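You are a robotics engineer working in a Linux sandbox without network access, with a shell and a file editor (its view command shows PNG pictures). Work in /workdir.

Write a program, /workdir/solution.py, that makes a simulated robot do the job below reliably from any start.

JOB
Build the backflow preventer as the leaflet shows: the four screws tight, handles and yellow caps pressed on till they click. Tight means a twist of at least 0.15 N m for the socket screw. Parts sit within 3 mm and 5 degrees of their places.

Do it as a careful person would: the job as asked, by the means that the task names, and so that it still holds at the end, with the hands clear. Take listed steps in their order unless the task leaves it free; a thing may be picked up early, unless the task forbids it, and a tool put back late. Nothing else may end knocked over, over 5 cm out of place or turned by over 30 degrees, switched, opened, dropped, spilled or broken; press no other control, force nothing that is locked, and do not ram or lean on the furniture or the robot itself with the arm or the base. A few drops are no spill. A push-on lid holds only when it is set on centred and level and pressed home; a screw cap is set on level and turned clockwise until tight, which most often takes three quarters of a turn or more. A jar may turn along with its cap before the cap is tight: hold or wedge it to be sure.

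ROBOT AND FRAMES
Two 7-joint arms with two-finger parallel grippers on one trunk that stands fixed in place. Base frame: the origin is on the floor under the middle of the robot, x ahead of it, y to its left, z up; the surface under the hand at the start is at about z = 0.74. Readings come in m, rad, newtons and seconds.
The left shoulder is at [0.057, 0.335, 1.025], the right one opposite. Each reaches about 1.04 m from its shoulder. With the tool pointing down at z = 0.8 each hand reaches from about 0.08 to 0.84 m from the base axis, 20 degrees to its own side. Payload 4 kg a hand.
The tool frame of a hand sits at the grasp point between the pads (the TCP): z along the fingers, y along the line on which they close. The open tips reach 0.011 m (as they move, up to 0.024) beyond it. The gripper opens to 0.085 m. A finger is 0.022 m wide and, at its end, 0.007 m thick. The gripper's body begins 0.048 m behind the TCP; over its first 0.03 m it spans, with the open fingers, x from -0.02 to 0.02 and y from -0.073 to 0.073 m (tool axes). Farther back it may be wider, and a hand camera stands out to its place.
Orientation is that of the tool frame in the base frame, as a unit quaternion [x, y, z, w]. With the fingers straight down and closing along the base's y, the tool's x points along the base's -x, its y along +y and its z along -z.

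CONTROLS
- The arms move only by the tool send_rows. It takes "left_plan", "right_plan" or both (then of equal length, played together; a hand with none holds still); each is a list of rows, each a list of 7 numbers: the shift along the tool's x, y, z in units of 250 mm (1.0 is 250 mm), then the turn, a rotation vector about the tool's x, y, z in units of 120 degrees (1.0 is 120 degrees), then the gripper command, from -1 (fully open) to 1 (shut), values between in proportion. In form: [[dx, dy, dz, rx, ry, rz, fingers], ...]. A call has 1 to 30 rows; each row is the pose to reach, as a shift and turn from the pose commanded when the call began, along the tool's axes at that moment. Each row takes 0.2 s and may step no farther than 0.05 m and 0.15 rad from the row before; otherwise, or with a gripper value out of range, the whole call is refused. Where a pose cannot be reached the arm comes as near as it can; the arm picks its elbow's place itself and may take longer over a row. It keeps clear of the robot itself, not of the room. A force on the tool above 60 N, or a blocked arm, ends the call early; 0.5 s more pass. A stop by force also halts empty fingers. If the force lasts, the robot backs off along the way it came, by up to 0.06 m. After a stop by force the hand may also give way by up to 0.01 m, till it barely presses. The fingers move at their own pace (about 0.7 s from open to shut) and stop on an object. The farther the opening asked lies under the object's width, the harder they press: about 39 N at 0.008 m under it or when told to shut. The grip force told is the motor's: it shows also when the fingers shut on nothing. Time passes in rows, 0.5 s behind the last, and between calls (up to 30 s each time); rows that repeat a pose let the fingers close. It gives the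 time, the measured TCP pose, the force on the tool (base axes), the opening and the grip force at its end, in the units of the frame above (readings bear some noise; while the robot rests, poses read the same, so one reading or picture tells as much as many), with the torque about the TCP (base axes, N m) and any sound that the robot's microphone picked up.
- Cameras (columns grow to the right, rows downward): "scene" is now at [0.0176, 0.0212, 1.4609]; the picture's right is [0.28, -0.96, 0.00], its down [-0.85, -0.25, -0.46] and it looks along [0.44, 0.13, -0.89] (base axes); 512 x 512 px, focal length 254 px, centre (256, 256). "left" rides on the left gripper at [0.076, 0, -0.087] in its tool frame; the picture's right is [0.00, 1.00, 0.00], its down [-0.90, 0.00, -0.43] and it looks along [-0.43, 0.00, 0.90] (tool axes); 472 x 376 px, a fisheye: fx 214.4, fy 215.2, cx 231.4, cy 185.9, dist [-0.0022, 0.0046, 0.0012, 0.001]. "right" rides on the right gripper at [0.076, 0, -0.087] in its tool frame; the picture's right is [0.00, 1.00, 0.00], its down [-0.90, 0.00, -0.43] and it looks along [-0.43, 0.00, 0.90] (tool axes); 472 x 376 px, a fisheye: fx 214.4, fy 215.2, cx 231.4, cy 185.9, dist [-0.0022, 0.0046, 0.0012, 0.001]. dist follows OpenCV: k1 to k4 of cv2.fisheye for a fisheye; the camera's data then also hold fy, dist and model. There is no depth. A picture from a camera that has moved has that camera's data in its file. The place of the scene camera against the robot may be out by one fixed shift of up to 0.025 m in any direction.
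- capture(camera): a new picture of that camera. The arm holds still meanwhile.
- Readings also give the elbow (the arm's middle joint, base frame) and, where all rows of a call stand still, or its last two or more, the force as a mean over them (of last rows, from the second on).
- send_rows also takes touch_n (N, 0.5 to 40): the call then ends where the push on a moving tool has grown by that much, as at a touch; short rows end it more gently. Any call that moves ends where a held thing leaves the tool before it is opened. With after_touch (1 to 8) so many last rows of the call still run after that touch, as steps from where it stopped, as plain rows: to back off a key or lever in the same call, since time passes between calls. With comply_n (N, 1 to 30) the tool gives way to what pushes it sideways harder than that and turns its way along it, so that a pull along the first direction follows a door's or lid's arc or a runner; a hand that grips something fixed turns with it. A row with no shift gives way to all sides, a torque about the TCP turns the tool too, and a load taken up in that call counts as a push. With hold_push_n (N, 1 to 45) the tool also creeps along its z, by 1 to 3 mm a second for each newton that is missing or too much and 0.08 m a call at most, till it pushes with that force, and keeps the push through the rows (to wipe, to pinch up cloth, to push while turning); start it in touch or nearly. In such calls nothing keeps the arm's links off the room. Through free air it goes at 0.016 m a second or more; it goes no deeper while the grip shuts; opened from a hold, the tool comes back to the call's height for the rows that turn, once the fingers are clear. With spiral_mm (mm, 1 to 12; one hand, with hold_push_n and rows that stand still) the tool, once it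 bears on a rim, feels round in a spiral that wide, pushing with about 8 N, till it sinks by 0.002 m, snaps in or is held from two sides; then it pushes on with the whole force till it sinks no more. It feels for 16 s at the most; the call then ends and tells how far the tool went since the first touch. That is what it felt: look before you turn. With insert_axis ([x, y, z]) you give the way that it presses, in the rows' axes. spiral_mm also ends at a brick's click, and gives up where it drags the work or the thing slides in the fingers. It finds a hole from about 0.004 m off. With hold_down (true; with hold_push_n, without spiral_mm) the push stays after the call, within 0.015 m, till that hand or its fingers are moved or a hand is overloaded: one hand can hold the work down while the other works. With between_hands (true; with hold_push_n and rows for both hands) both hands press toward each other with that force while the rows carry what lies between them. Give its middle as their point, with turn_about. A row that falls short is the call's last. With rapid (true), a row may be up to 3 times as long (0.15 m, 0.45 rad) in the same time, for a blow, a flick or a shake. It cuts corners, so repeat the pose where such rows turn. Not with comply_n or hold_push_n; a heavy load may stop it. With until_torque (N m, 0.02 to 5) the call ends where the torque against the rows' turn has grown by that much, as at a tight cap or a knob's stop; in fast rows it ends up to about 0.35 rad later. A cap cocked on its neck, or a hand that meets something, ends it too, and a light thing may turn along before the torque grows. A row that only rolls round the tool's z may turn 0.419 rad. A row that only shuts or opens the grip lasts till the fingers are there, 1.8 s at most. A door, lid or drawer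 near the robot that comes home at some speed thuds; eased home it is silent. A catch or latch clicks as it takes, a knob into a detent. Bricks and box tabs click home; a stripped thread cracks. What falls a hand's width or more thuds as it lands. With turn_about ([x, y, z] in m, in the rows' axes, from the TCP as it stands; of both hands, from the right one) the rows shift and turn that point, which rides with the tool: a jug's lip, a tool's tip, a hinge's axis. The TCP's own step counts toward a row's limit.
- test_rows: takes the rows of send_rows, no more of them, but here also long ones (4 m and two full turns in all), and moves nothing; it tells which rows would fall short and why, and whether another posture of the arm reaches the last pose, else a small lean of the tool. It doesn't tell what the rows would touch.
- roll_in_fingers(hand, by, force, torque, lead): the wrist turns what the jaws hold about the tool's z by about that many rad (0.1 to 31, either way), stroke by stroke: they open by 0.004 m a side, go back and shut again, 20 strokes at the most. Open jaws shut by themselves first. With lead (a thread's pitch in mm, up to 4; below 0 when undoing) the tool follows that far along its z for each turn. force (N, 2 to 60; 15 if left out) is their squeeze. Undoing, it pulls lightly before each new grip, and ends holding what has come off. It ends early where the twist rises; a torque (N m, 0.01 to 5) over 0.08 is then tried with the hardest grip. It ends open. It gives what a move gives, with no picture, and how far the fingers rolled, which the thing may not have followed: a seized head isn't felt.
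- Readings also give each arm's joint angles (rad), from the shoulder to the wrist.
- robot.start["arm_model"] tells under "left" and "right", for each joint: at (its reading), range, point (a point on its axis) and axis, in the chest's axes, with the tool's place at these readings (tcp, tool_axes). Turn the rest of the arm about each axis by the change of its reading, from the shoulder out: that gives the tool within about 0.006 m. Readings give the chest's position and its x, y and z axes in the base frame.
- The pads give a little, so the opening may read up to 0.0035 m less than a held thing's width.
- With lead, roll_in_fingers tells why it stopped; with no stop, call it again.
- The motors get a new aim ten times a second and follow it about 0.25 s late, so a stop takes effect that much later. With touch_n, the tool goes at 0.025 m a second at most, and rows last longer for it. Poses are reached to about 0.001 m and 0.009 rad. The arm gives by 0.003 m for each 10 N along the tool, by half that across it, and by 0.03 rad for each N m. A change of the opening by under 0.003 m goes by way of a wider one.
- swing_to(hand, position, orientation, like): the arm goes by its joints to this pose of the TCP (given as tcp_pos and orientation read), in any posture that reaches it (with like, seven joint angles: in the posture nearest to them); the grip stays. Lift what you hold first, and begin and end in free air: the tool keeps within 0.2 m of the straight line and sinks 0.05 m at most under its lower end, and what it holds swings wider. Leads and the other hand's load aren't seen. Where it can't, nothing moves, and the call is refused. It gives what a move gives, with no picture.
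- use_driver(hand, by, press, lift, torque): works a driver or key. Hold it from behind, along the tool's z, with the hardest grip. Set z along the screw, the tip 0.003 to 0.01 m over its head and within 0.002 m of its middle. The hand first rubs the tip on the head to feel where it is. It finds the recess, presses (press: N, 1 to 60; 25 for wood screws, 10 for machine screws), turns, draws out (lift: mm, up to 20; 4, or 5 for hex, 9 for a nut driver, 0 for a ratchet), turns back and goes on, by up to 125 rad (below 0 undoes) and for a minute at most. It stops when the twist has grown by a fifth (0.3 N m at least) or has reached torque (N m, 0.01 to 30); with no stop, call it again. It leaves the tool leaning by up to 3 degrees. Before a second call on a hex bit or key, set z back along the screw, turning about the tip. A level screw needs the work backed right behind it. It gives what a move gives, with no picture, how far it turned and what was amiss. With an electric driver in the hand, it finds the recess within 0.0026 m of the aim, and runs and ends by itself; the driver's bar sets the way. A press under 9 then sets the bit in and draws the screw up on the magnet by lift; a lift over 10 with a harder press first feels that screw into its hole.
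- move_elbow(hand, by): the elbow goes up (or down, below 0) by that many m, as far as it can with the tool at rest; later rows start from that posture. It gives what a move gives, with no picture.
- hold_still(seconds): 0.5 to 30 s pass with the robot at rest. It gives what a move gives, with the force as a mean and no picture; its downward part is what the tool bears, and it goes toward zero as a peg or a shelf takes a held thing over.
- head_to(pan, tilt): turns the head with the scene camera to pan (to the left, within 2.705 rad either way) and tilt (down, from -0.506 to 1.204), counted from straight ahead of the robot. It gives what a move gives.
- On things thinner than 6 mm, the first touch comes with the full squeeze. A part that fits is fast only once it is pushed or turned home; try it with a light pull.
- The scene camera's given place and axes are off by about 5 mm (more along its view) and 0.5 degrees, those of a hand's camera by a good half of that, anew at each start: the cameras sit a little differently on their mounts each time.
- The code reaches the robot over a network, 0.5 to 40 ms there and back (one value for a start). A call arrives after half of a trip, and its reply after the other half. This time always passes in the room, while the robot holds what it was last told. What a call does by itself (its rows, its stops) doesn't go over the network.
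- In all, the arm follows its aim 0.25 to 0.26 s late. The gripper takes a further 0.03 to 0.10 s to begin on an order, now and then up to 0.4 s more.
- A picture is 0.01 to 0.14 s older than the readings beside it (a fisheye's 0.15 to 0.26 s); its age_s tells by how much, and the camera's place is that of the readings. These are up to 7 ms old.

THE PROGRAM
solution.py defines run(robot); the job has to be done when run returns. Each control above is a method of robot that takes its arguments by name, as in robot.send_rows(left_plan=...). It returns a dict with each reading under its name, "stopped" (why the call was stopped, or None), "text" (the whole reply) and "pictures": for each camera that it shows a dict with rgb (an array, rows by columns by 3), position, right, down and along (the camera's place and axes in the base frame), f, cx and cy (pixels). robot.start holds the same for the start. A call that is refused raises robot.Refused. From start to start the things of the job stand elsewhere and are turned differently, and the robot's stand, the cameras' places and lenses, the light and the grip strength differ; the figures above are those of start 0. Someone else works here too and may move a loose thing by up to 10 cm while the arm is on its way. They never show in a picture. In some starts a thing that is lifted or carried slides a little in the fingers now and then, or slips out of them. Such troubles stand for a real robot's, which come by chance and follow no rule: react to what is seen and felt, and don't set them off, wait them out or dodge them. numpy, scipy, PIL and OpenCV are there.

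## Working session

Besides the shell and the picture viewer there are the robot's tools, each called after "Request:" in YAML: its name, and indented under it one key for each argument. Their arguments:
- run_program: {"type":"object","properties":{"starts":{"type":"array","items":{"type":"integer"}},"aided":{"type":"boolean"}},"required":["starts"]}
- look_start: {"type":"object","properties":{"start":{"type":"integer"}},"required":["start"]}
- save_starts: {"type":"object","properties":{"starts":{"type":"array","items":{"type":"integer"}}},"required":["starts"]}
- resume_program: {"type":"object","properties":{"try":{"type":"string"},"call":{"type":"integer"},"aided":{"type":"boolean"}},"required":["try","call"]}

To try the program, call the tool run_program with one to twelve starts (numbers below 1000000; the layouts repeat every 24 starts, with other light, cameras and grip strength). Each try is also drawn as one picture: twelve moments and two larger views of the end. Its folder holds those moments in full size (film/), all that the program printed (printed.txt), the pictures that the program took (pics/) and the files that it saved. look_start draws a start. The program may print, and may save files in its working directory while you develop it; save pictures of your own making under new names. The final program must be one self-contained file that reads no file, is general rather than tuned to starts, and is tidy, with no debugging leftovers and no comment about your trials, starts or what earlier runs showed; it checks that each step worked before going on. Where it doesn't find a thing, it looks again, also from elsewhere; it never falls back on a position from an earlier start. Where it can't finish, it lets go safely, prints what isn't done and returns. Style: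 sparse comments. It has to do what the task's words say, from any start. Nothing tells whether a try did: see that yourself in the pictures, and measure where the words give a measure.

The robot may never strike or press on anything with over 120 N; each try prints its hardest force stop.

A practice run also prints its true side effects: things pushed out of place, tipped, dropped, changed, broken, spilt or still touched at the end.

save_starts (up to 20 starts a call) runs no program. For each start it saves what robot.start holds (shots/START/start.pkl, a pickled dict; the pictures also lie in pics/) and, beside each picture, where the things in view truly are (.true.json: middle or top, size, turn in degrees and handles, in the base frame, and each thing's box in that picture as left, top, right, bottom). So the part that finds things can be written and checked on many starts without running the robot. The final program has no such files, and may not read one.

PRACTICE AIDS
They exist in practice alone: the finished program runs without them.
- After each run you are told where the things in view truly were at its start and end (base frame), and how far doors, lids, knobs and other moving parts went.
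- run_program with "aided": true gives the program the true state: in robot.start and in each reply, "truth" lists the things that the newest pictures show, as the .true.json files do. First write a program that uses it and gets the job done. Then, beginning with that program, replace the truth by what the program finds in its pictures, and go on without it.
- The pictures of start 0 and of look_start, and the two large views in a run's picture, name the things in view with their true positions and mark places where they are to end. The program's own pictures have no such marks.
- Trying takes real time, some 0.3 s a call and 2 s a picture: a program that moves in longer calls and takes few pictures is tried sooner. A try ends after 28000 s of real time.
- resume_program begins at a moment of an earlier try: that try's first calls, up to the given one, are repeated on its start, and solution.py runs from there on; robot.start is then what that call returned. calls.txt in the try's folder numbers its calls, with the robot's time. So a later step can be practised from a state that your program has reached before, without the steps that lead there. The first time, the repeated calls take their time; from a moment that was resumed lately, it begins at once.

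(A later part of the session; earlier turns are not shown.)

```bash
cd /workdir; cat src/g_job.py
```

```text
# ---------------------------------------------------------------- the bench

class Bench:
    """What is known of the things on the bench, and what to do next with them."""

    def __init__(self, arms, body, leaflet):
        self.arms, self.body, self.table = arms, body, body @ at(z=-FLANGE_HEIGHT)
        self.area = self.table @ at(-90, -70)
        self.leaflet = plane(leaflet @ spin(y=LEAFLET_LEAN - PI / 2) @ at(165, 0), 165, 300, 7).reshape(-1, 3)
        self.loose, self.fitted, self.before, self.failures = [], [], [], []
        self.clutter = self.unseen = np.zeros((0, 3))
        self.mishap = self.area[:3, 3]

    def built(self):
        return [(BODY, self.body)] + [part.placed for part in self.fitted]

    def stock(self, kind):
        return [part for part in self.loose if part.kind is kind]

    def open_places(self, kind):
        places = [self.body @ at(x, y, kind.home) for x, y in kind.places]
        return [place for place in places
                if not any(part.kind is kind and distance(part.pose, place) < 12 for part in self.fitted)]

    def needed(self, kind):
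        return len(self.open_places(kind)) if kind.places else 1

    def lacks(self, kind):
        return len(self.stock(kind)) < self.needed(kind)

    def known(self, without=None):
        return np.vstack([apply(self.body, BODY_POINTS)]
                         + [part.points for part in self.loose + self.fitted if part is not without])

    def surroundings(self, centre, without=None):
        clouds = np.vstack([self.known(without), self.leaflet]), self.clutter, self.unseen
        return Surroundings(self.table[2, 3], clouds, centre[:3, 3], self.failures)

    def take_stock(self, views, kinds):
        """Finds the standing parts of these kinds; where too few show, those known before are kept."""
        views = [view.without(self.built()) for view in views]
        found = find_standing(views, [kind for kind in kinds if self.needed(kind)], self.area)
        parts, self.loose = distinct([p for p in self.loose if p.kind not in kinds] + found + self.loose), []
        for part in parts:
            if self.lacks(part.kind):
                self.loose.append(part)
                log('   found', part.kind.name, '%.2f' % getattr(part, 'score', 0), part.pose[:3, 3], '%.0f' % np.degrees(heading(part.pose)))  #D

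    def map_clutter(self, views):
        views = [view.without([part.placed for part in self.loose]) for view in views]
        self.before = views[:8]
        self.clutter = find_clutter([view.without(self.built()) for view in views], self.area)
        feet = self.clutter[self.clutter[:, 2] < self.table[2, 3] + 10][::3]
        feet = feet[KDTree(self.known()[:, :2]).query(feet[:, :2])[0] > 12]
        self.unseen = np.vstack([feet + height * UP for height in (26, 51, 76)])

    def add_found(self, part):
        """Takes note of a part that was looked for, if it was found. It may happen to sit in its place."""
        if part:
            footprint = KDTree(part.points[:, :2])
            self.clutter, self.unseen = (cloud[footprint.query(cloud[:, :2])[0] > 6]
                                         for cloud in (self.clutter, self.unseen))
            place = next(filter(part.sits_at, self.open_places(part.kind)), None)
            if place is None or part.kind.clicks:
                self.loose.append(part)
            else:
                self.fitted.append(Part(part.kind, place))

    def ledges(self):
        """The heights above the flange at which a fallen part may lie on the body."""
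        return (-12, 2, 11) + (34,) * any(part.kind.shape is COVER for part in self.fitted)

    def strays(self, sightings, kind):
        """The sightings, best first, that are not of a part that is known already."""
        sightings = sorted(sightings, key=lambda part: -part.score * part.weight ** 0.15)
        return distinct(sightings, [part for part in self.loose + self.fitted if part.kind is kind])

    def find_lost(self, views, kind):
        """Rough sightings of a lost part, on the body and on the bench. The other parts are found anew."""
        self.take_stock(views, [other for other in (BLOCK, *KINDS.values()) if other is not kind])
        views = [view.without([part.placed for part in self.loose]) for view in views]
        plausible = partial(plausibility, views, table=self.table[2, 3], built=self.built())
        ledges = [(self.body @ at(-10, 0, z), 55, 190) for z in self.ledges()]
        found = find_lying(views, self.before, kind, ledges, self.built(), 1, 3, plausible)
        views, before = ([view.without(self.built()) for view in some] for some in (views, self.before))
        found += find_lying(views, before, kind, [(self.area, *AREA)], [], 0, 30, plausible)
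        for part in found:
            part.score *= 1 - 0.3 * ramp(math.hypot(*(part.middle - self.mishap)[:2]), 60, 220)
        return self.strays(found, kind)

    def find_exactly(self, views, rough):
        """The part that close views show about here, if any. It most likely lies flat on the table."""
        kind, built = rough.kind, self.built()
        x, y, _ = apply(inverse(self.body), rough.middle)
        heights = [z - FLANGE_HEIGHT for z in (0, 9, 18, 27)] + [*self.ledges()] * int(abs(x) < 75 and abs(y) < 200)
        reach = 30 + np.abs(kind.shape.hull).max()
        areas = [(self.body @ at(x, y, z), reach, reach) for z in heights]
        plausible = partial(plausibility, views, table=self.table[2, 3], built=built)
        others = built + [part.placed for part in self.loose if distance(part.pose, rough.pose) < 100]
        flat = find_lying(views, [], kind, areas[:1], others, 0, 3, plausible)
        propped = [replace(part, score=0.8 * part.score)
                   for part in find_lying(views, [], kind, areas, others, 1, 3, plausible)]
        found = self.strays(flat + propped, kind)
        log('   sightings', *['\n      %s %.2f/%.0f %s %.2f' % ('flat' if p in flat else 'prop', p.score, p.weight, p.middle.round(1), p.pose[2, 2]) for p in sorted(flat + propped, key=lambda p: -p.score * p.weight ** 0.15)[:5]])  #D
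        if found and found[0].score > 0.25:
            return Part(kind, settled(found[0].pose, kind, self.table[2, 3]), examined=True)
        return None

    def overhead(self, poses, load):
        """The poses, raised till the hand and its load pass over what is near them."""
        cloud = np.vstack([self.known(), self.clutter, self.unseen])
        raised = []
        for pose in poses:
            foot, clear = pose[2, 3] - 25, self.table[2, 3] + CRUISE
            if load:
                shape = load.part.kind.shape
                foot = min(foot, shape.lowest(pose @ load.held))
                if lean(pose) < 0.35:
                    away = np.linalg.norm(cloud[:, :2] - pose[:2, 3], axis=1) - np.abs(shape.hull[:, :2]).max() - 30
                    clear = np.clip(np.max(cloud[:, 2] + 18 - 0.6 * np.maximum(away, 0)), self.table[2, 3] + 45, clear)
            raised.append(shifted(pose, max(clear - foot, 0) * UP))
        return raised

    def grasps(self, part, *choices, without=None):
        return grasps(self.arms, part, self.built(), self.surroundings(part.pose, without or part), *choices)

    def releases(self, kind, grips, without=None):
        return [releases(self.arms, kind, place, self.surroundings(place, without), grips)
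                for place in self.open_places(kind)]

    def plan(self, kind, current):
        """The next part of this kind, where it goes (None: out of its corner) and how."""
        parts, places = self.stock(kind), self.open_places(kind)
        part = next((part for part in parts if not part.upright or part.pose[2, 3] > self.table[2, 3] + 30), None)
        if part is None:
            puts = self.releases(kind, kind.plain_grips)
            picks = [self.grasps(part, kind.plain_grips) for part in parts]
            options = [[combine(pick, put, current) for put in puts] for pick in picks]
            costs = np.minimum([[option.cost for option in row] for row in options], 30)
            i, j = min(zip(*linear_sum_assignment(costs)), key=lambda pair: costs[pair])
            part = parts[i]
            if costs[i, j] < 10:
                return part, places[j], options[i][j]
        grips, picks = self.all_ways(part)
        if part.upright:
            puts = self.releases(kind, grips, part)
            choices = [(place, combine(picks, put, current)) for place, put in zip(places, puts)]
            if best_choice(choices)[1].cost > 12 + kind.rest:
                choices += self.relays(part, grips, picks, puts, current)
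        else:
            choices = self.rightings(part, picks, current)
        place, option = best_choice(choices + self.drags(part, picks))
        if option.cost == math.inf:
            self.loose.remove(part)
            raise Failed(f"no hand can take a {kind.name} to its place")
        return part, place, option

    def all_ways(self, part):
        """The grips worth a thought on an awkward part, and their picks."""
        every = part.kind.grips + (part.kind.side_grips if not part.upright else [])
        picks = self.grasps(part, every, (14, 7))
        good = best_grips(picks, 16)
        return [grip for grip in every if grip.plain or grip in good], picks

    def drags(self, part, picks):
        """The way to draw a low part out of its corner, if it is hard to take there."""
        if cheapest(picks.values()).cost <= 10 or part.top[2] > self.table[2, 3] + 31.5:
            return []
        drag = best_drag(self.arms, part, self.surroundings(part.pose, part))
        return [(None, replace(drag, cost=drag.cost + (18 if part.upright else 35)))]

    def free_spots(self, part):
        """Spots in front of the body with the most room round them."""
        cloud = np.vstack([self.known(part), self.clutter])
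        spots = [self.table @ at(x, y) for x, y in product(range(-260, -80, 15), range(-135, 136, 15))]
        room = KDTree(cloud[:, :2]).query([spot[:2, 3] for spot in spots])[0]
        merit = np.minimum(room, 70) - [0.08 * math.hypot(spot[0, 3] - 450, spot[1, 3]) for spot in spots]
        chosen = []
        for k in np.argsort(-merit):
            if room[k] > 25 and all(distance(spots[k], other) > 45 for other in chosen):
                chosen.append(spots[k])
        return chosen[:3]

    def relays(self, part, grips, picks, puts, current):
        """Free spots on the bench where a hand can leave the part for a better grip."""
        kind, choices = part.kind, []
        for spot, yaw in product(self.free_spots(part), [0] if kind.round else np.arange(6) * PI / 6):
            there = self.grasps(Part(kind, spot @ at(yaw=yaw)), grips, without=part)
            first = combine(picks, there, current, 0.3)
            second = cheapest(combine(there, put, first.arm) for put in puts)
            choices.append((spot @ at(yaw=yaw), replace(first, cost=first.cost + second.cost + 3)))
        return choices

    def rightings(self, part, picks, current):
        """Free spots where a hand can stand a toppled part up, or else lay it down so that this can be done next."""
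        kind, spots = part.kind, []
        for spot in self.free_spots(part):
            around = self.surroundings(spot, part)
            spots += [(spot @ at(yaw=k * PI / 6), k, around) for k in range(12)
                      if around.cost(kind.shape, [spot @ at(z=1, yaw=k * PI / 6)]) < 10]

        def puts(stance, grips):
            count = 12 if abs(stance[2, 2]) < 0.5 else 1 if kind.round else 6
            return [(spot @ stance, around, releases(self.arms, kind, spot @ stance, around, grips))
                    for spot, k, around in spots if k < count]

        def suited(stance, count):
            return best_grips(picks, count, lambda grip: setting_cost(kind, grip, stance))

        choices = [(place, combine(picks, put, current, extra=6 * lean(place)))
                   for landing in kind.landings for place, _, put in puts(landing, suited(landing, 24))]
        for drop, fall in product((0, 5), range(1, len(kind.stances))):
            stance, (goals, grips) = at(z=drop) @ kind.stances[fall][0], righting_step(kind, fall)
            rest = 2 + drop + 47 * (goals is not kind.landings)
            if best_choice(choices)[1].cost > rest + 16 + 6 * bool(kind.leans):
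                later = [put for goal in goals for put in puts(goal, grips)]
                for place, around, put in puts(stance, suited(stance, 6)):
                    first = combine(picks, put, current, 0.5)
                    if first.cost < math.inf:
                        there = grasps(self.arms, Part(kind, at(z=-drop) @ place), self.built(), around, grips)
                        second = min(combine(there, last, first.arm).cost + 6 * lean(end) * (rest < 47)
                                     for end, _, last in later)
                        choices.append((place, replace(first, cost=first.cost + min(second, 40) + rest)))
        return choices

    def later_cost(self, part):
        """How hard a part would be to take from where it is, once the cover and the handles are on."""
        finished = copy(self)
        finished.fitted = [Part(KINDS[name], place) for name in ("cover", "handle")[:1 + part.kind.clicks]
                           for place in self.open_places(KINDS[name])]
        cost = cheapest(finished.grasps(part, part.kind.plain_grips).values()).cost
        return cost if cost <= 10 else cheapest(finished.grasps(part, part.kind.grips, (14, 7)).values()).cost

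    def early_moves(self):
        """Moves to free spots for the parts that the work would shut in."""
        body, checked = KDTree(apply(self.body, BODY_POINTS)), []
        for _ in range(20):
            part = next((part for part in self.loose if part not in checked and body.query(part.middle)[0] < 70
                         and part.kind.name in ("screw", "handle", "cap")), None)
            if part is None:
                return
            checked.append(part)
            later = self.later_cost(part)
            log('   later', part.kind.name, (inverse(self.body) @ part.pose)[:3, 3], later)  #D
            if later > 10:
                grips, picks = self.all_ways(part)
                choices = self.drags(part, picks) if later > 20 else []
                if cheapest(picks.values()).cost < (later - 4 if later < 20 else 25):
                    choices += self.relays(part, grips, picks, self.releases(part.kind, grips), None)
                place, option = best_choice(choices)
                if option.cost < math.inf:
                    yield part, place, option

    def driving_pose(self, screw, current):
        """The arm that stands straightest over the screw, and its pose at the start of a stroke beside the dome."""
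        head = apply(screw.pose, (0, 0, 29))
        dome = min((apply(self.body, (*bore, 0)) - head for bore in BORES), key=np.linalg.norm)
< truncated lines 260-484 >
...nd.name}")
        except Failed:
            self.bench.loose.remove(part)
            self.bench.failures.append(grasp)
            raise

    def pick(self, part, option):
        arm = option.arm
        grasp = self.approach(part, option, option.width + option.margin)
        self.close_on(part, option, grasp)
        held = inverse(arm.pose) @ part.pose
        held[1, 3] -= apply(held, part.kind.middle)[1]
        arm.load = Load(part, held, option.width)
        self.bench.loose.remove(part)
        if part.kind.rest and abs(part.pose[2, 3] - self.bench.table[2, 3] - part.kind.rest) < 3:
            self.bench.clutter = np.vstack([self.bench.clutter, part.points])
        lifted = shifted(arm.pose, 3 * UP)
        arm.follow([lifted] + between(lifted, grasp @ inverse(option.grasp) @ option.leave, 8), 0)

    def carry(self, place, lift, doubt=False):
        """Takes the held part to lift above place; returns the tool's pose that has it in place."""
        arm, load = self.arm, self.arm.load
        if doubt and load.part.kind is KEY:
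            self.sight_key()
        self.travel(arm, shifted(place @ inverse(load.held), lift * UP))
        slid = find_slide(arm.look(), arm.pose, load) if doubt and load.part.kind is not KEY else None
        if slid is not None:
            log('SLID')  #D
            load.held = slid
            way = way_down(load.part.kind, place @ inverse(slid))
            cost = self.bench.surroundings(place).cost(hand_shape(load.width + 7), way) + posture_cost(arm, way[:2])
            if cost == math.inf:
                raise Failed(f"the {load.part.kind.name} has slid in the fingers")
            arm.move(shifted(way[0], lift * UP), 5)
        return place @ inverse(load.held)

    def release(self):
        arm = self.arm
        arm.relax()
        load, arm.load = arm.load, None
        arm.fingers(load.width + 7)
        arm.level(arm.pose[2, 3] + 45, 6, 2)

    def set_down(self, place):
        part = self.arm.load.part
        self.arm.touch_down(shifted(self.carry(place, 20), -8 * UP), 2)
        self.release()
        self.bench.add_found(self.examine(Part(part.kind, place)))

    def insert(self, place):
        kind = self.arm.load.part.kind
        if not any(self.probe(place, self.carry(place, kind.hover + 8, doubt), probes)
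                   for doubt, probes in ((False, NEAR), (True, NEAR + FAR))):
            raise Failed(f"the {kind.name} does not go in")
        self.release()

    def probe(self, place, release, probes):
        """Lowers the held part, feeling round for the way wherever it meets a rim; tells whether it got home."""
        arm, load, kind = self.arm, self.arm.load, self.arm.load.part.kind
        tips = apply(inverse(load.held), [(x, 0, fingertip(load.width)) for x in (-11, 11)])
        overhang = max(0, -tips[:, 2].min())
        arm.heard = ""

        def height():
            return (arm.pose @ load.held)[2, 3] - place[2, 3]

        def push(line, start, end, force):
            lifts = np.linspace(start, end, math.ceil((start - end) / 1.5) + 1)
            arm.follow([shifted(line, lift * UP) for lift in lifts], 1, touch_n=force)
            log('   push %.1f' % height(), ((arm.pose @ load.held) - place)[:2, 3], arm.force, arm.heard)  #D

        def home(line):
            if not kind.clicks:
                push(line, height() - 1, -5, 6)
                return height() < 1 + overhang
            for depth, force in ((-5, 15), (-9, 25)):
                if "snap" not in arm.heard and height() > depth + 2 and (force < 20 or height() < 4):
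                    push(line, height() - 1, depth, force)
                    arm.call(self.robot.hold_still, seconds=0.5)
            return "snap" in arm.heard

        arm.move(shifted(release, (kind.entry + 2) * UP), 5, touch_n=5, settle=0)
        barrier = max(kind.entry, height() - 2.5)
        for aside in apply(at(yaw=heading(release)), probes):
            line = shifted(release, aside)
            push(line, barrier + 1.5, barrier - 2.4, 4)
            if height() < barrier - 1.2 or "snap" in arm.heard:
                if home(line):
                    return True
                barrier = height()
            elif height() > barrier + 0.7:
                barrier = height()
        arm.relax()
        arm.level(arm.pose[2, 3] + kind.hover + 8 - height(), 4)
        return False

    def drag(self, part, option):
        arm = option.arm
        press = self.approach(part, option, option.width)
        self.bench.loose.remove(part)
        self.bench.failures.append(press)
        self.feel_along(between(arm.pose, shifted(press, 3 * UP), 5))
        arm.touch_down(shifted(press, -4 * UP), 1)
        shift = (option.release - option.grasp)[:3, 3]
        down = shifted(press, (arm.pose[2, 3] - press[2, 3] - 1.3) * UP)
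        arm.follow([down] + between(down, shifted(down, shift), 3), 0)
        arm.level(arm.pose[2, 3] + 6)
        arm.move(arm.pose @ at(z=-LOOK_BACK), 10)
        self.bench.add_found(self.examine(Part(part.kind, shifted(part.pose, 0.7 * shift))))

    def confirm(self, part):
        """Checks by sight that a part which went home by feel has stayed there."""
        view, built = self.arm.look(), self.bench.built()
        rise = fit([view], part.kind.shape, lambda n: part.pose @ at(*n), [0.3, 0.3, 4], (5, 3, 2, 1.5), built)[2]
        points, tangents = view.outline(part.kind.shape, part.pose, built)
        match = view.agreement(*view.trace(part.pose @ at(z=rise), points, tangents)).mean() if len(points) else 0
        log('   inspect', part.kind.name, '%.2f %.1f' % (match, rise))  #D
        if match < 0.2 or rise > 3:
            seen = self.examine(part)
            if seen and not seen.sits_at(part.pose, 2):
                self.bench.add_found(seen)
                raise Failed(f"the {part.kind.name} is not in its place")

    def advance(self, part, place, option):
        """Takes a part to a place on the body or the bench; with no place, out of its corner."""
        kind = part.kind
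        log('PLAN', kind.name, option.arm.side, 'cost %.1f' % option.cost, 'tilt %.2f' % lean(option.grasp), 'w %.0f+%.0f' % (option.width, option.margin), (inverse(self.bench.body) @ part.pose)[:3, 3], '->', place if place is None else (inverse(self.bench.body) @ place)[:3, 3], 'tilt %.2f' % lean(option.release))  #D
        if place is None:
            return self.drag(part, option)
        self.pick(part, option)
        turn = heading(inverse(place) @ option.release @ self.arm.load.held)
        place = place @ at(yaw=turn if kind.round else PI * round(turn / PI))
        if place[2, 2] < 0.99 or place[2, 3] < self.bench.table[2, 3] + 30:
            return self.set_down(place)
        self.insert(place)
        part.pose = place
        if not kind.clicks:
            self.confirm(part)
        self.bench.fitted.append(part)

    def let_go(self):
        """Puts back what the hand still holds, and lifts the hand clear."""
        arm = self.arm
        for _ in range(2):
            with suppress(Failed):
                arm.relax()
                if arm.load and arm.load.part.kind is KEY:
                    self.insert(arm.load.part.pose)
                elif arm.load:
                    self.set_down(arm.load.part.pose)
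        with suppress(Failed):
            if arm.load:
                arm.touch_down(shifted(arm.pose, -300 * UP), 5)
                self.release()
            self.rise()

    def persist(self, step, *arguments, tries=3):
        for left in reversed(range(tries)):
            try:
                return step(*arguments)
            except Failed as trouble:
                log('TROUBLE', trouble)  #D
                self.bench.mishap = self.arm.pose[:3, 3]
                self.let_go()
                if not left or isinstance(trouble, Lost):
                    raise

    def fit_next(self, kind):
        """Fits one part, after as many searches and moves on the bench as that takes."""
        bench = self.bench
        count = bench.needed(kind)
        for _ in range(6):
            self.search(kind)
            if bench.needed(kind) == count:
                self.advance(*bench.plan(kind, self.arm))
            if bench.needed(kind) < count:
                return
        raise Failed(f"a {kind.name} could not be fitted")

    # -- screws

    def take_head(self, screw):
        arm, start = self.bench.driving_pose(screw, self.arm)
        log('HEAD', arm.side, 'tilt %.2f' % lean(start), start[:3, 3])  #D
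        self.use(arm)
        arm.aim_fingers(19)
        self.travel(arm, shifted(start, 20 * UP))
        self.feel_along(between(arm.pose, start, 5))
        return start

    def twist(self, start, torque):
        """One stroke of the fingers; tells whether the screw resisted with this torque."""
        arm = self.arm
        arm.align(start, (0, 0, 20), 0.8)
        arm.fingers(0)
        gripped = arm.gap > 9
        if gripped:
            arm.roll(STROKE, until_torque=torque)
        resisted = bool(arm.stopped)
        log('   twist', torque, resisted, arm.torque[2], arm.reply[arm.side + '_grip_force'])  #D
        arm.fingers(19)
        if not gripped:
            raise Failed("the fingers missed a screw's head")
        arm.move(start, settle=0)
        return resisted

    def run_down(self, screw):
        start, lead = self.take_head(screw), PITCH * STROKE / (2 * PI)
        seated = self.bench.body[2, 3] + SEATED
        while screw.pose[2, 3] > seated + lead:
            self.arm.align(start, (0, 0, 20), 0.8)
            self.arm.ratchet(3, STROKE, lead)
            screw.pose, start = shifted(screw.pose, -3 * lead * UP), shifted(start, -3 * lead * UP)
        if not any(self.twist(start, SNUG) for _ in range(15)):
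            raise Failed("a screw does not come down")
        screw.pose[2, 3] = seated
        log('   snug', true_screw(self, screw))  #D

    def tighten_by_hand(self, screw):
        start = self.take_head(screw)
        tight = any(self.twist(start, TIGHT) for _ in range(3))
        log('   by hand', tight, true_screw(self, screw))  #D
        return tight

    def take_key(self, screws):
        self.search(BLOCK)
        block = self.bench.stock(BLOCK)[0]
        key = block.pose @ KEY_PLACE
        option = self.bench.key_hold(key, screws)
        arm, hold = option.arm, option.grasp
        log('KEY', arm.side, 'cost %.1f' % option.cost, 'tilt %.2f' % lean(hold))  #D
        self.approach(block, replace(option, grasp=key @ hold), option.width + option.margin)
        key = block.pose @ KEY_PLACE
        x, y, yaw = fit([arm.look()], KEY_BAR, lambda n: key @ at(n[0], n[1], 0, n[2]) @ BAR_ON_KEY, [3, 3, 0.05],
                        (5, 4, 3, 2, 1.5))
        log('   bar', np.array([x, y, np.degrees(yaw)]), key[:3, 3])  #D
        key = key @ at(x, y, 0, yaw)
        self.close_on(block, option, key @ hold)
        key = key @ at(yaw=heading(hold))
        held = inverse(arm.pose) @ key
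        held[1, 3] -= (held @ BAR_ON_KEY)[1, 3]
        arm.load = Load(Part(KEY, key), held, option.width)
        arm.move(shifted(arm.pose, 48 * UP), 4)

    def sight_key(self):
        """Shows the held key to the other hand's camera, to find how it lies in the fingers."""
        arm, load = self.arm, self.arm.load
        other = next(other for other in self.arms if other is not arm)
        station = at(480, 0, self.bench.table[2, 3] + CRUISE, PI)
        self.travel(arm, station @ inverse(load.held))
        other.aim_fingers(OPEN)
        other.glide(station @ tool((0, 110 * arm.sign, 110), -arm.sign * PI / 2, 0.9))
        view = other.look().without([(Shape(jaws(arm.gap)), arm.pose)])
        other.glide(other.rest_pose())
        load.held = find_key(view, arm.pose, load.held)

    def key_stroke(self, line, head):
        """Sets the key on the head and turns it under a light push. Tells whether it dropped in and the screw
        resisted; None if the head was not felt."""
        arm, held = self.arm, self.arm.load.held

        def tip():
            return (arm.pose @ held)[:3, 3]

        arm.move(shifted(line, (tip()[2] - head) * UP), 10, settle=0)
        arm.touch_down(shifted(line, -8 * UP), 1.5)
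        met = tip()[2] - head
        if not -6 < met < 2.5:
            log('   key missed', '%.1f' % met, arm.force)  #D
            return None
        arm.move(shifted(arm.pose, -1.5 * UP), settle=0)
        arm.follow([turned(arm.pose, tip(), -turn * UP) for turn in np.linspace(0, KEY_STROKE, 15)[1:]], 1,
                   until_torque=KEY_TIGHT)
        resisted, end = bool(arm.stopped), tip()[2] - head
        log('   key', '%.1f %.1f' % (met, end), (tip() - (line @ held)[:3, 3])[:2], arm.force, resisted, '%.2f' % wrapped(heading(line) - heading(arm.pose)), arm.torque[2])  #D
        eased = turned(arm.pose, tip(), 0.09 * UP)
        arm.follow([eased, eased, shifted(eased, 4 * UP), shifted(eased, (7 - end) * UP)], 0)
        return resisted and end < -2

    def turn_key(self, screw):
        start = key_on(self.arm, screw) @ at(yaw=KEY_STROKE / 2)
        for doubt, probes in ((False, NEAR[:4]), (True, NEAR[:6]), (True, NEAR), (True, NEAR)):
            line = self.carry(start, 18, doubt)
            for aside in apply(at(yaw=heading(line)), probes):
                tight = self.key_stroke(shifted(line, aside), start[2, 3])
                if tight:
                    return log('   key tight', true_screw(self, screw))  #D
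                    return
                if tight is None:
                    break
        raise Failed("a screw did not come tight")

    def tighten_with_key(self, screws):
        self.take_key(screws)
        for screw in screws:
            self.turn_key(screw)
        self.insert(self.arm.load.part.pose)

    def tighten(self):
        bench = self.bench
        screws = [min((part for part in bench.fitted if part.kind.shape is SCREW),
                      key=lambda part: distance(part.pose, bench.body @ at(*hole))) for hole in SCREW_HOLES]
        for screw in screws:
            self.persist(self.run_down, screw)
        if not all(self.persist(self.tighten_by_hand, screw) for screw in screws):
            self.persist(self.tighten_with_key, screws)

    def build(self):
        self.survey()
        for move in self.bench.early_moves():
            with suppress(Failed):
                self.persist(self.advance, *move, tries=1)
        for kind in KINDS.values():
            while self.bench.needed(kind):
                self.persist(self.fit_next, kind, tries=5)
            if kind.shape is SCREW:
                self.tighten()


def run(robot):
    job = Job(robot)
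    try:
        job.build()
    except Failed as trouble:
        left = [kind.name for kind in KINDS.values() if not job.bench or job.bench.needed(kind)]
        print(f"Not done: {trouble}. Still to fit: {', '.join(left) or 'nothing'}.")
    with suppress(Failed):
        job.use(None)
```

```bash
cd /workdir; sed -n 255,490p src/g_job.py
```

```text
    def driving_pose(self, screw, current):
        """The arm that stands straightest over the screw, and its pose at the start of a stroke beside the dome."""
        head = apply(screw.pose, (0, 0, 29))
        dome = min((apply(self.body, (*bore, 0)) - head for bore in BORES), key=np.linalg.norm)
        for tilt in np.arange(0, 0.4, 0.02):
            poses = {}
            for arm in self.arms:
                ahead = arm.azimuth(head) + PI
                roll = wrapped(2 * (ahead - math.atan2(dome[1], dome[0]))) / 2
                poses[arm] = tool(head, ahead, -tilt) @ at(z=-20.5, yaw=roll - STROKE / 2)
            able = [arm for arm in self.arms if arm.spare_reach(shifted(poses[arm], 20 * UP)) > 0]
            if able:
                arm = current if current in able else max(able, key=lambda a: a.spare_reach(poses[a]))
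                return arm, poses[arm]
        raise Failed("a screw is out of reach")

    def key_hold(self, key, screws):
        """The arm and the tool's pose on the key that reach it and all these screws."""
        options = []
        for arm, tilt in product(self.arms, (0, 0.15, 0.3, 0.45, 0.6)):
            hold = tool((0, 0, 108), 0, -tilt)
            facing = at(yaw=PI * (math.cos(heading(key) - arm.azimuth(key[:3, 3])) > 0))
            poses = [key @ facing @ at(z=lift) @ hold for lift in (0, 50)]
            poses += [key_on(arm, screw) @ at(z=lift, yaw=side * KEY_STROKE / 2) @ hold
                      for screw in screws for side in (-1, 0, 1) for lift in (0, 18)]
            options.append(Option(posture_cost(arm, poses) + 4 * tilt, arm, facing @ hold, 16, 18))
        option = cheapest(options)
        if option.cost == math.inf:
            raise Failed("no hand can take the key to the screws")
        return option


def key_on(arm, screw):
    return at(*screw.top, arm.azimuth(screw.top) + PI)


# ---------------------------------------------------------------- the job

OFFSETS = 0, 40, -40
PITCH = 1.25
SEATED = -8.5
STROKE, KEY_STROKE = 1.35, 1.3
SNUG, TIGHT, KEY_TIGHT = 0.1, 0.19, 0.25
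NEAR = [(0, 0, 0)] * 2 + around(0.9, 0)[::2] + around(1.6, 0)
FAR = [(side * x, y, 0) for x in (2.6, 3.8, 5, 6.2) for side in (1, -1) for y in (0, 1.3, -1.3)]


class Job:
    def __init__(self, robot):
        self.robot = robot
        self.arms = [Arm(robot, "left"), Arm(robot, "right")]
        self.arm = self.scout = self.guess = self.bench = None

    # -- moving about

    def rise(self):
        arm = self.arm
        if arm.stuck:
            arm.untangle()
        height = self.bench.overhead([arm.pose], arm.load)[0][2, 3] if self.bench else 0
        if arm.pose[2, 3] < height - 5:
            arm.level(height, 18)

    def use(self, arm):
        if self.arm not in (arm, None):
            self.rise()
            self.arm.glide(self.arm.rest_pose())
        self.arm = arm

    def feel_along(self, poses, force=5, settle=0):
        """Moves gently; what stops the hand is kept in mind."""
        arm, start = self.arm, self.arm.pose
        for _ in range(3):
            arm.follow(poses, settle, touch_n=force)
            if not arm.stopped or distance(arm.pose, poses[-1]) < 1.2:
                return
            if np.linalg.norm(arm.force) > 0.6 * force:
                break
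            poses = poses[min(range(len(poses)), key=lambda k: distance(poses[k], arm.pose)):]
        if np.linalg.norm(arm.force) > 2.5:
            log('   contact', arm.force, arm.torque, apply(inverse(arm.pose), arm.contact()[-1]))  #D
            self.bench.clutter = np.vstack([self.bench.clutter, arm.contact()])
        back = start[:3, 3] - arm.pose[:3, 3]
        arm.move(shifted(arm.pose, back * min(30 / max(np.linalg.norm(back), 1), 1)), 8)
        raise Failed("something is in the hand's way")

    def travel(self, arm, goal):
        self.use(arm)
        self.rise()
        way = self.bench.overhead(arm.across(arm.pulled_in(goal), 25 if arm.load else 40), arm.load)
        down = [arm.pulled_in(pose) for pose in between(way[-1], goal, 12)]
        try:
            arm.follow([arm.pulled_in(pose) for pose in way], 0)
            arm.raise_elbow()
            if arm.load:
                arm.follow(down)
            else:
                self.feel_along(down, 7, 2)
        except Failed:
            self.bench.failures.append(goal)
            raise

    # -- looking

    def view_from(self, arm, pose):
        self.use(arm)
        arm.glide(pose)
        return arm.look()

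    def sweep(self, offset):
        """Pictures of the whole bench: its front, the body and what lies behind it."""
        arm = self.scout
        self.use(arm)
        self.rise()
        rows = [y + offset for y in (170, -20, -220)][::arm.sign]
        spots = ([(-210, y, 190, -0.15) for y in rows] + [(-70, y, 190, -0.2) for y in rows[::-1]]
                 + [(-30, side * 110 * arm.sign - 20 + offset, 200, -0.55) for side in (1, -1)])
        arm.aim_fingers(OPEN)
        return [self.view_from(arm, self.guess @ tool(spot[:3], PI, spot[3]) @ frame(-CAMERA)) for spot in spots]

    def circle(self, arm, body):
        """Pictures of the flange from all sides."""
        ahead = arm.azimuth(body[:3, 3]) - heading(body)
        spots = ((180, -0.3, -30, -90, 75), (250, 0, -10, -20, 55), (180, -0.1, -35, 0, 55), (110, 0, -10, 10, 55),
                 (50, 0, -10, -10, 60), (140, -0.2, -25, 90, 75), (180, -0.2, -150, 100, 150))
        return [self.view_from(arm, body @ tool((x, y * arm.sign, z), ahead + math.radians(yaw) * arm.sign, tilt))
                for yaw, tilt, x, y, z in spots]

    def spot_body(self):
        for head in (None, (0.0, 0.9), (0.5, 0.9), (-0.5, 0.9)):
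            if head:
                self.robot.head_to(pan=head[0], tilt=head[1])
            score, body = find_body(View(self.robot.capture(camera="scene")["pictures"]["scene"]))
            log('body', '%.2f' % score, body[:3, 3])  #D
            if score > 0.15:
                return body
        raise Failed("the body was not found")

    def survey(self):
        for arm in self.arms:
            arm.move(shifted(arm.pose, (-60, 0, 40)))
            arm.unfold()
        guess = self.spot_body()
        first, second = sorted(self.arms, key=lambda arm: np.linalg.norm(arm.shoulder - guess[:3, 3]))
        self.scout, self.guess = first, guess
        for offset in OFFSETS:
            views = self.sweep(offset)
            score, body = find_flange(views[3:], guess)
            log('flange', '%.2f' % score, body[:3, 3])  #D
            if score > 0.15:
                break
        else:
            raise Failed("the body's flange was not found")
        close = self.circle(first, body)
        body = calibrate(views[3:] + close, body, first.mount, [10, 10, 5, 0.05])
        others = self.circle(second, body)
        calibrate(others, body, second.mount, [0.5, 0.5, 0.5, 0.005])
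        log('calibrated', body[:3, 3], '%.2f' % np.degrees(heading(body)), first.mount * [1, 1, 1, 1e3, 1e3, 1e3], second.mount * [1, 1, 1, 1e3, 1e3, 1e3])  #D
        if abs(body[2, 3] - FLANGE_HEIGHT - TABLE) < 3:
            body[2, 3] = TABLE + FLANGE_HEIGHT
        self.bench = Bench(self.arms, body, find_leaflet(views[3:], body))
        views += close + others[-1:]
        self.bench.take_stock(views, [BLOCK, *KINDS.values()])
        self.bench.map_clutter(views)

    def examine(self, rough):
        """Looks at a part closely from several sides; returns it as it lies, if it is there."""
        bench, views = self.bench, []
        around = bench.surroundings(rough.pose)
        for turn in (-2.1, -0.7, 0.7, 2.1):
            option = best_view(self.arms, rough, turn, bench.built(), around, self.arm)
            if option.cost < 25:
                option.arm.aim_fingers(OPEN)
                self.travel(option.arm, option.grasp)
                views.append(option.arm.look())
        found = bench.find_exactly(views, rough) if views else None
        log('EXAMINED', rough.kind.name, len(views), found and (found.middle, found.pose[:3, 2]), truth(self, rough))  #D
        return found

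    def search(self, kind):
        """Looks over the bench and the body for parts of this kind that have fallen or been moved."""
        bench = self.bench
        for offset in OFFSETS:
            if bench.lacks(kind) and kind is BLOCK:
                bench.take_stock(self.sweep(offset), [kind])
            elif bench.lacks(kind):
                for rough in bench.find_lost(self.sweep(offset), kind)[:3]:
                    log('SIGHTING', kind.name, '%.2f' % rough.score, rough.middle, rough.pose[:3, 2])  #D
                    if bench.lacks(kind):
                        bench.add_found(self.examine(rough))
        if bench.lacks(kind):
            raise Lost(f"a {kind.name} was not found")

    def look_closely(self, part):
        """Finds a standing part anew in a picture from close by; returns how it has moved."""
        if part.examined:
            return np.eye(4)
        view, built = self.arm.look(), self.bench.built()
        if hidden(part.spots, view.eye, built) > 0.5:
            log('   close look: hidden')  #D
            return np.eye(4)
        seen = refine([view], part.kind, part.pose, (6, 4, 3, 2, 1.5), built)
        log('   close look', '%.2f' % seen.score, (seen.pose - part.pose)[:2, 3], '%.1f' % np.degrees(heading(seen.pose) - heading(part.pose)))  #D
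        if seen.score < 0.25 or distance(seen.pose, part.pose) > 4:
            self.bench.loose.remove(part)
            raise Failed(f"the {part.kind.name} is not where it was")
        moved, part.pose = seen.pose @ inverse(part.pose), seen.pose
        return moved

    # -- one part

    def approach(self, part, option, gap):
        """Brings the hand before the part; returns the grasp as a close look corrects it."""
        self.use(option.arm)
        option.arm.aim_fingers(gap)
        self.travel(option.arm, option.grasp @ at(z=-LOOK_BACK))
        return self.look_closely(part) @ option.grasp

    def close_on(self, part, option, grasp):
        arm = self.arm
        try:
            self.feel_along(between(arm.pose, grasp, 5))
            arm.align(grasp, (0, 0, 20), 0.8)
            arm.fingers(0)
            if not -4.5 < arm.gap - option.width < 2:
                log('   gap', arm.gap)  #D
                arm.fingers(option.width + option.margin)
                arm.move(grasp @ at(z=-LOOK_BACK), 8)
                raise Failed(f"the fingers missed the {part.kind.name}")
        except Failed:
            self.bench.loose.remove(part)
            self.bench.failures.append(grasp)
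            raise

    def pick(self, part, option):
```

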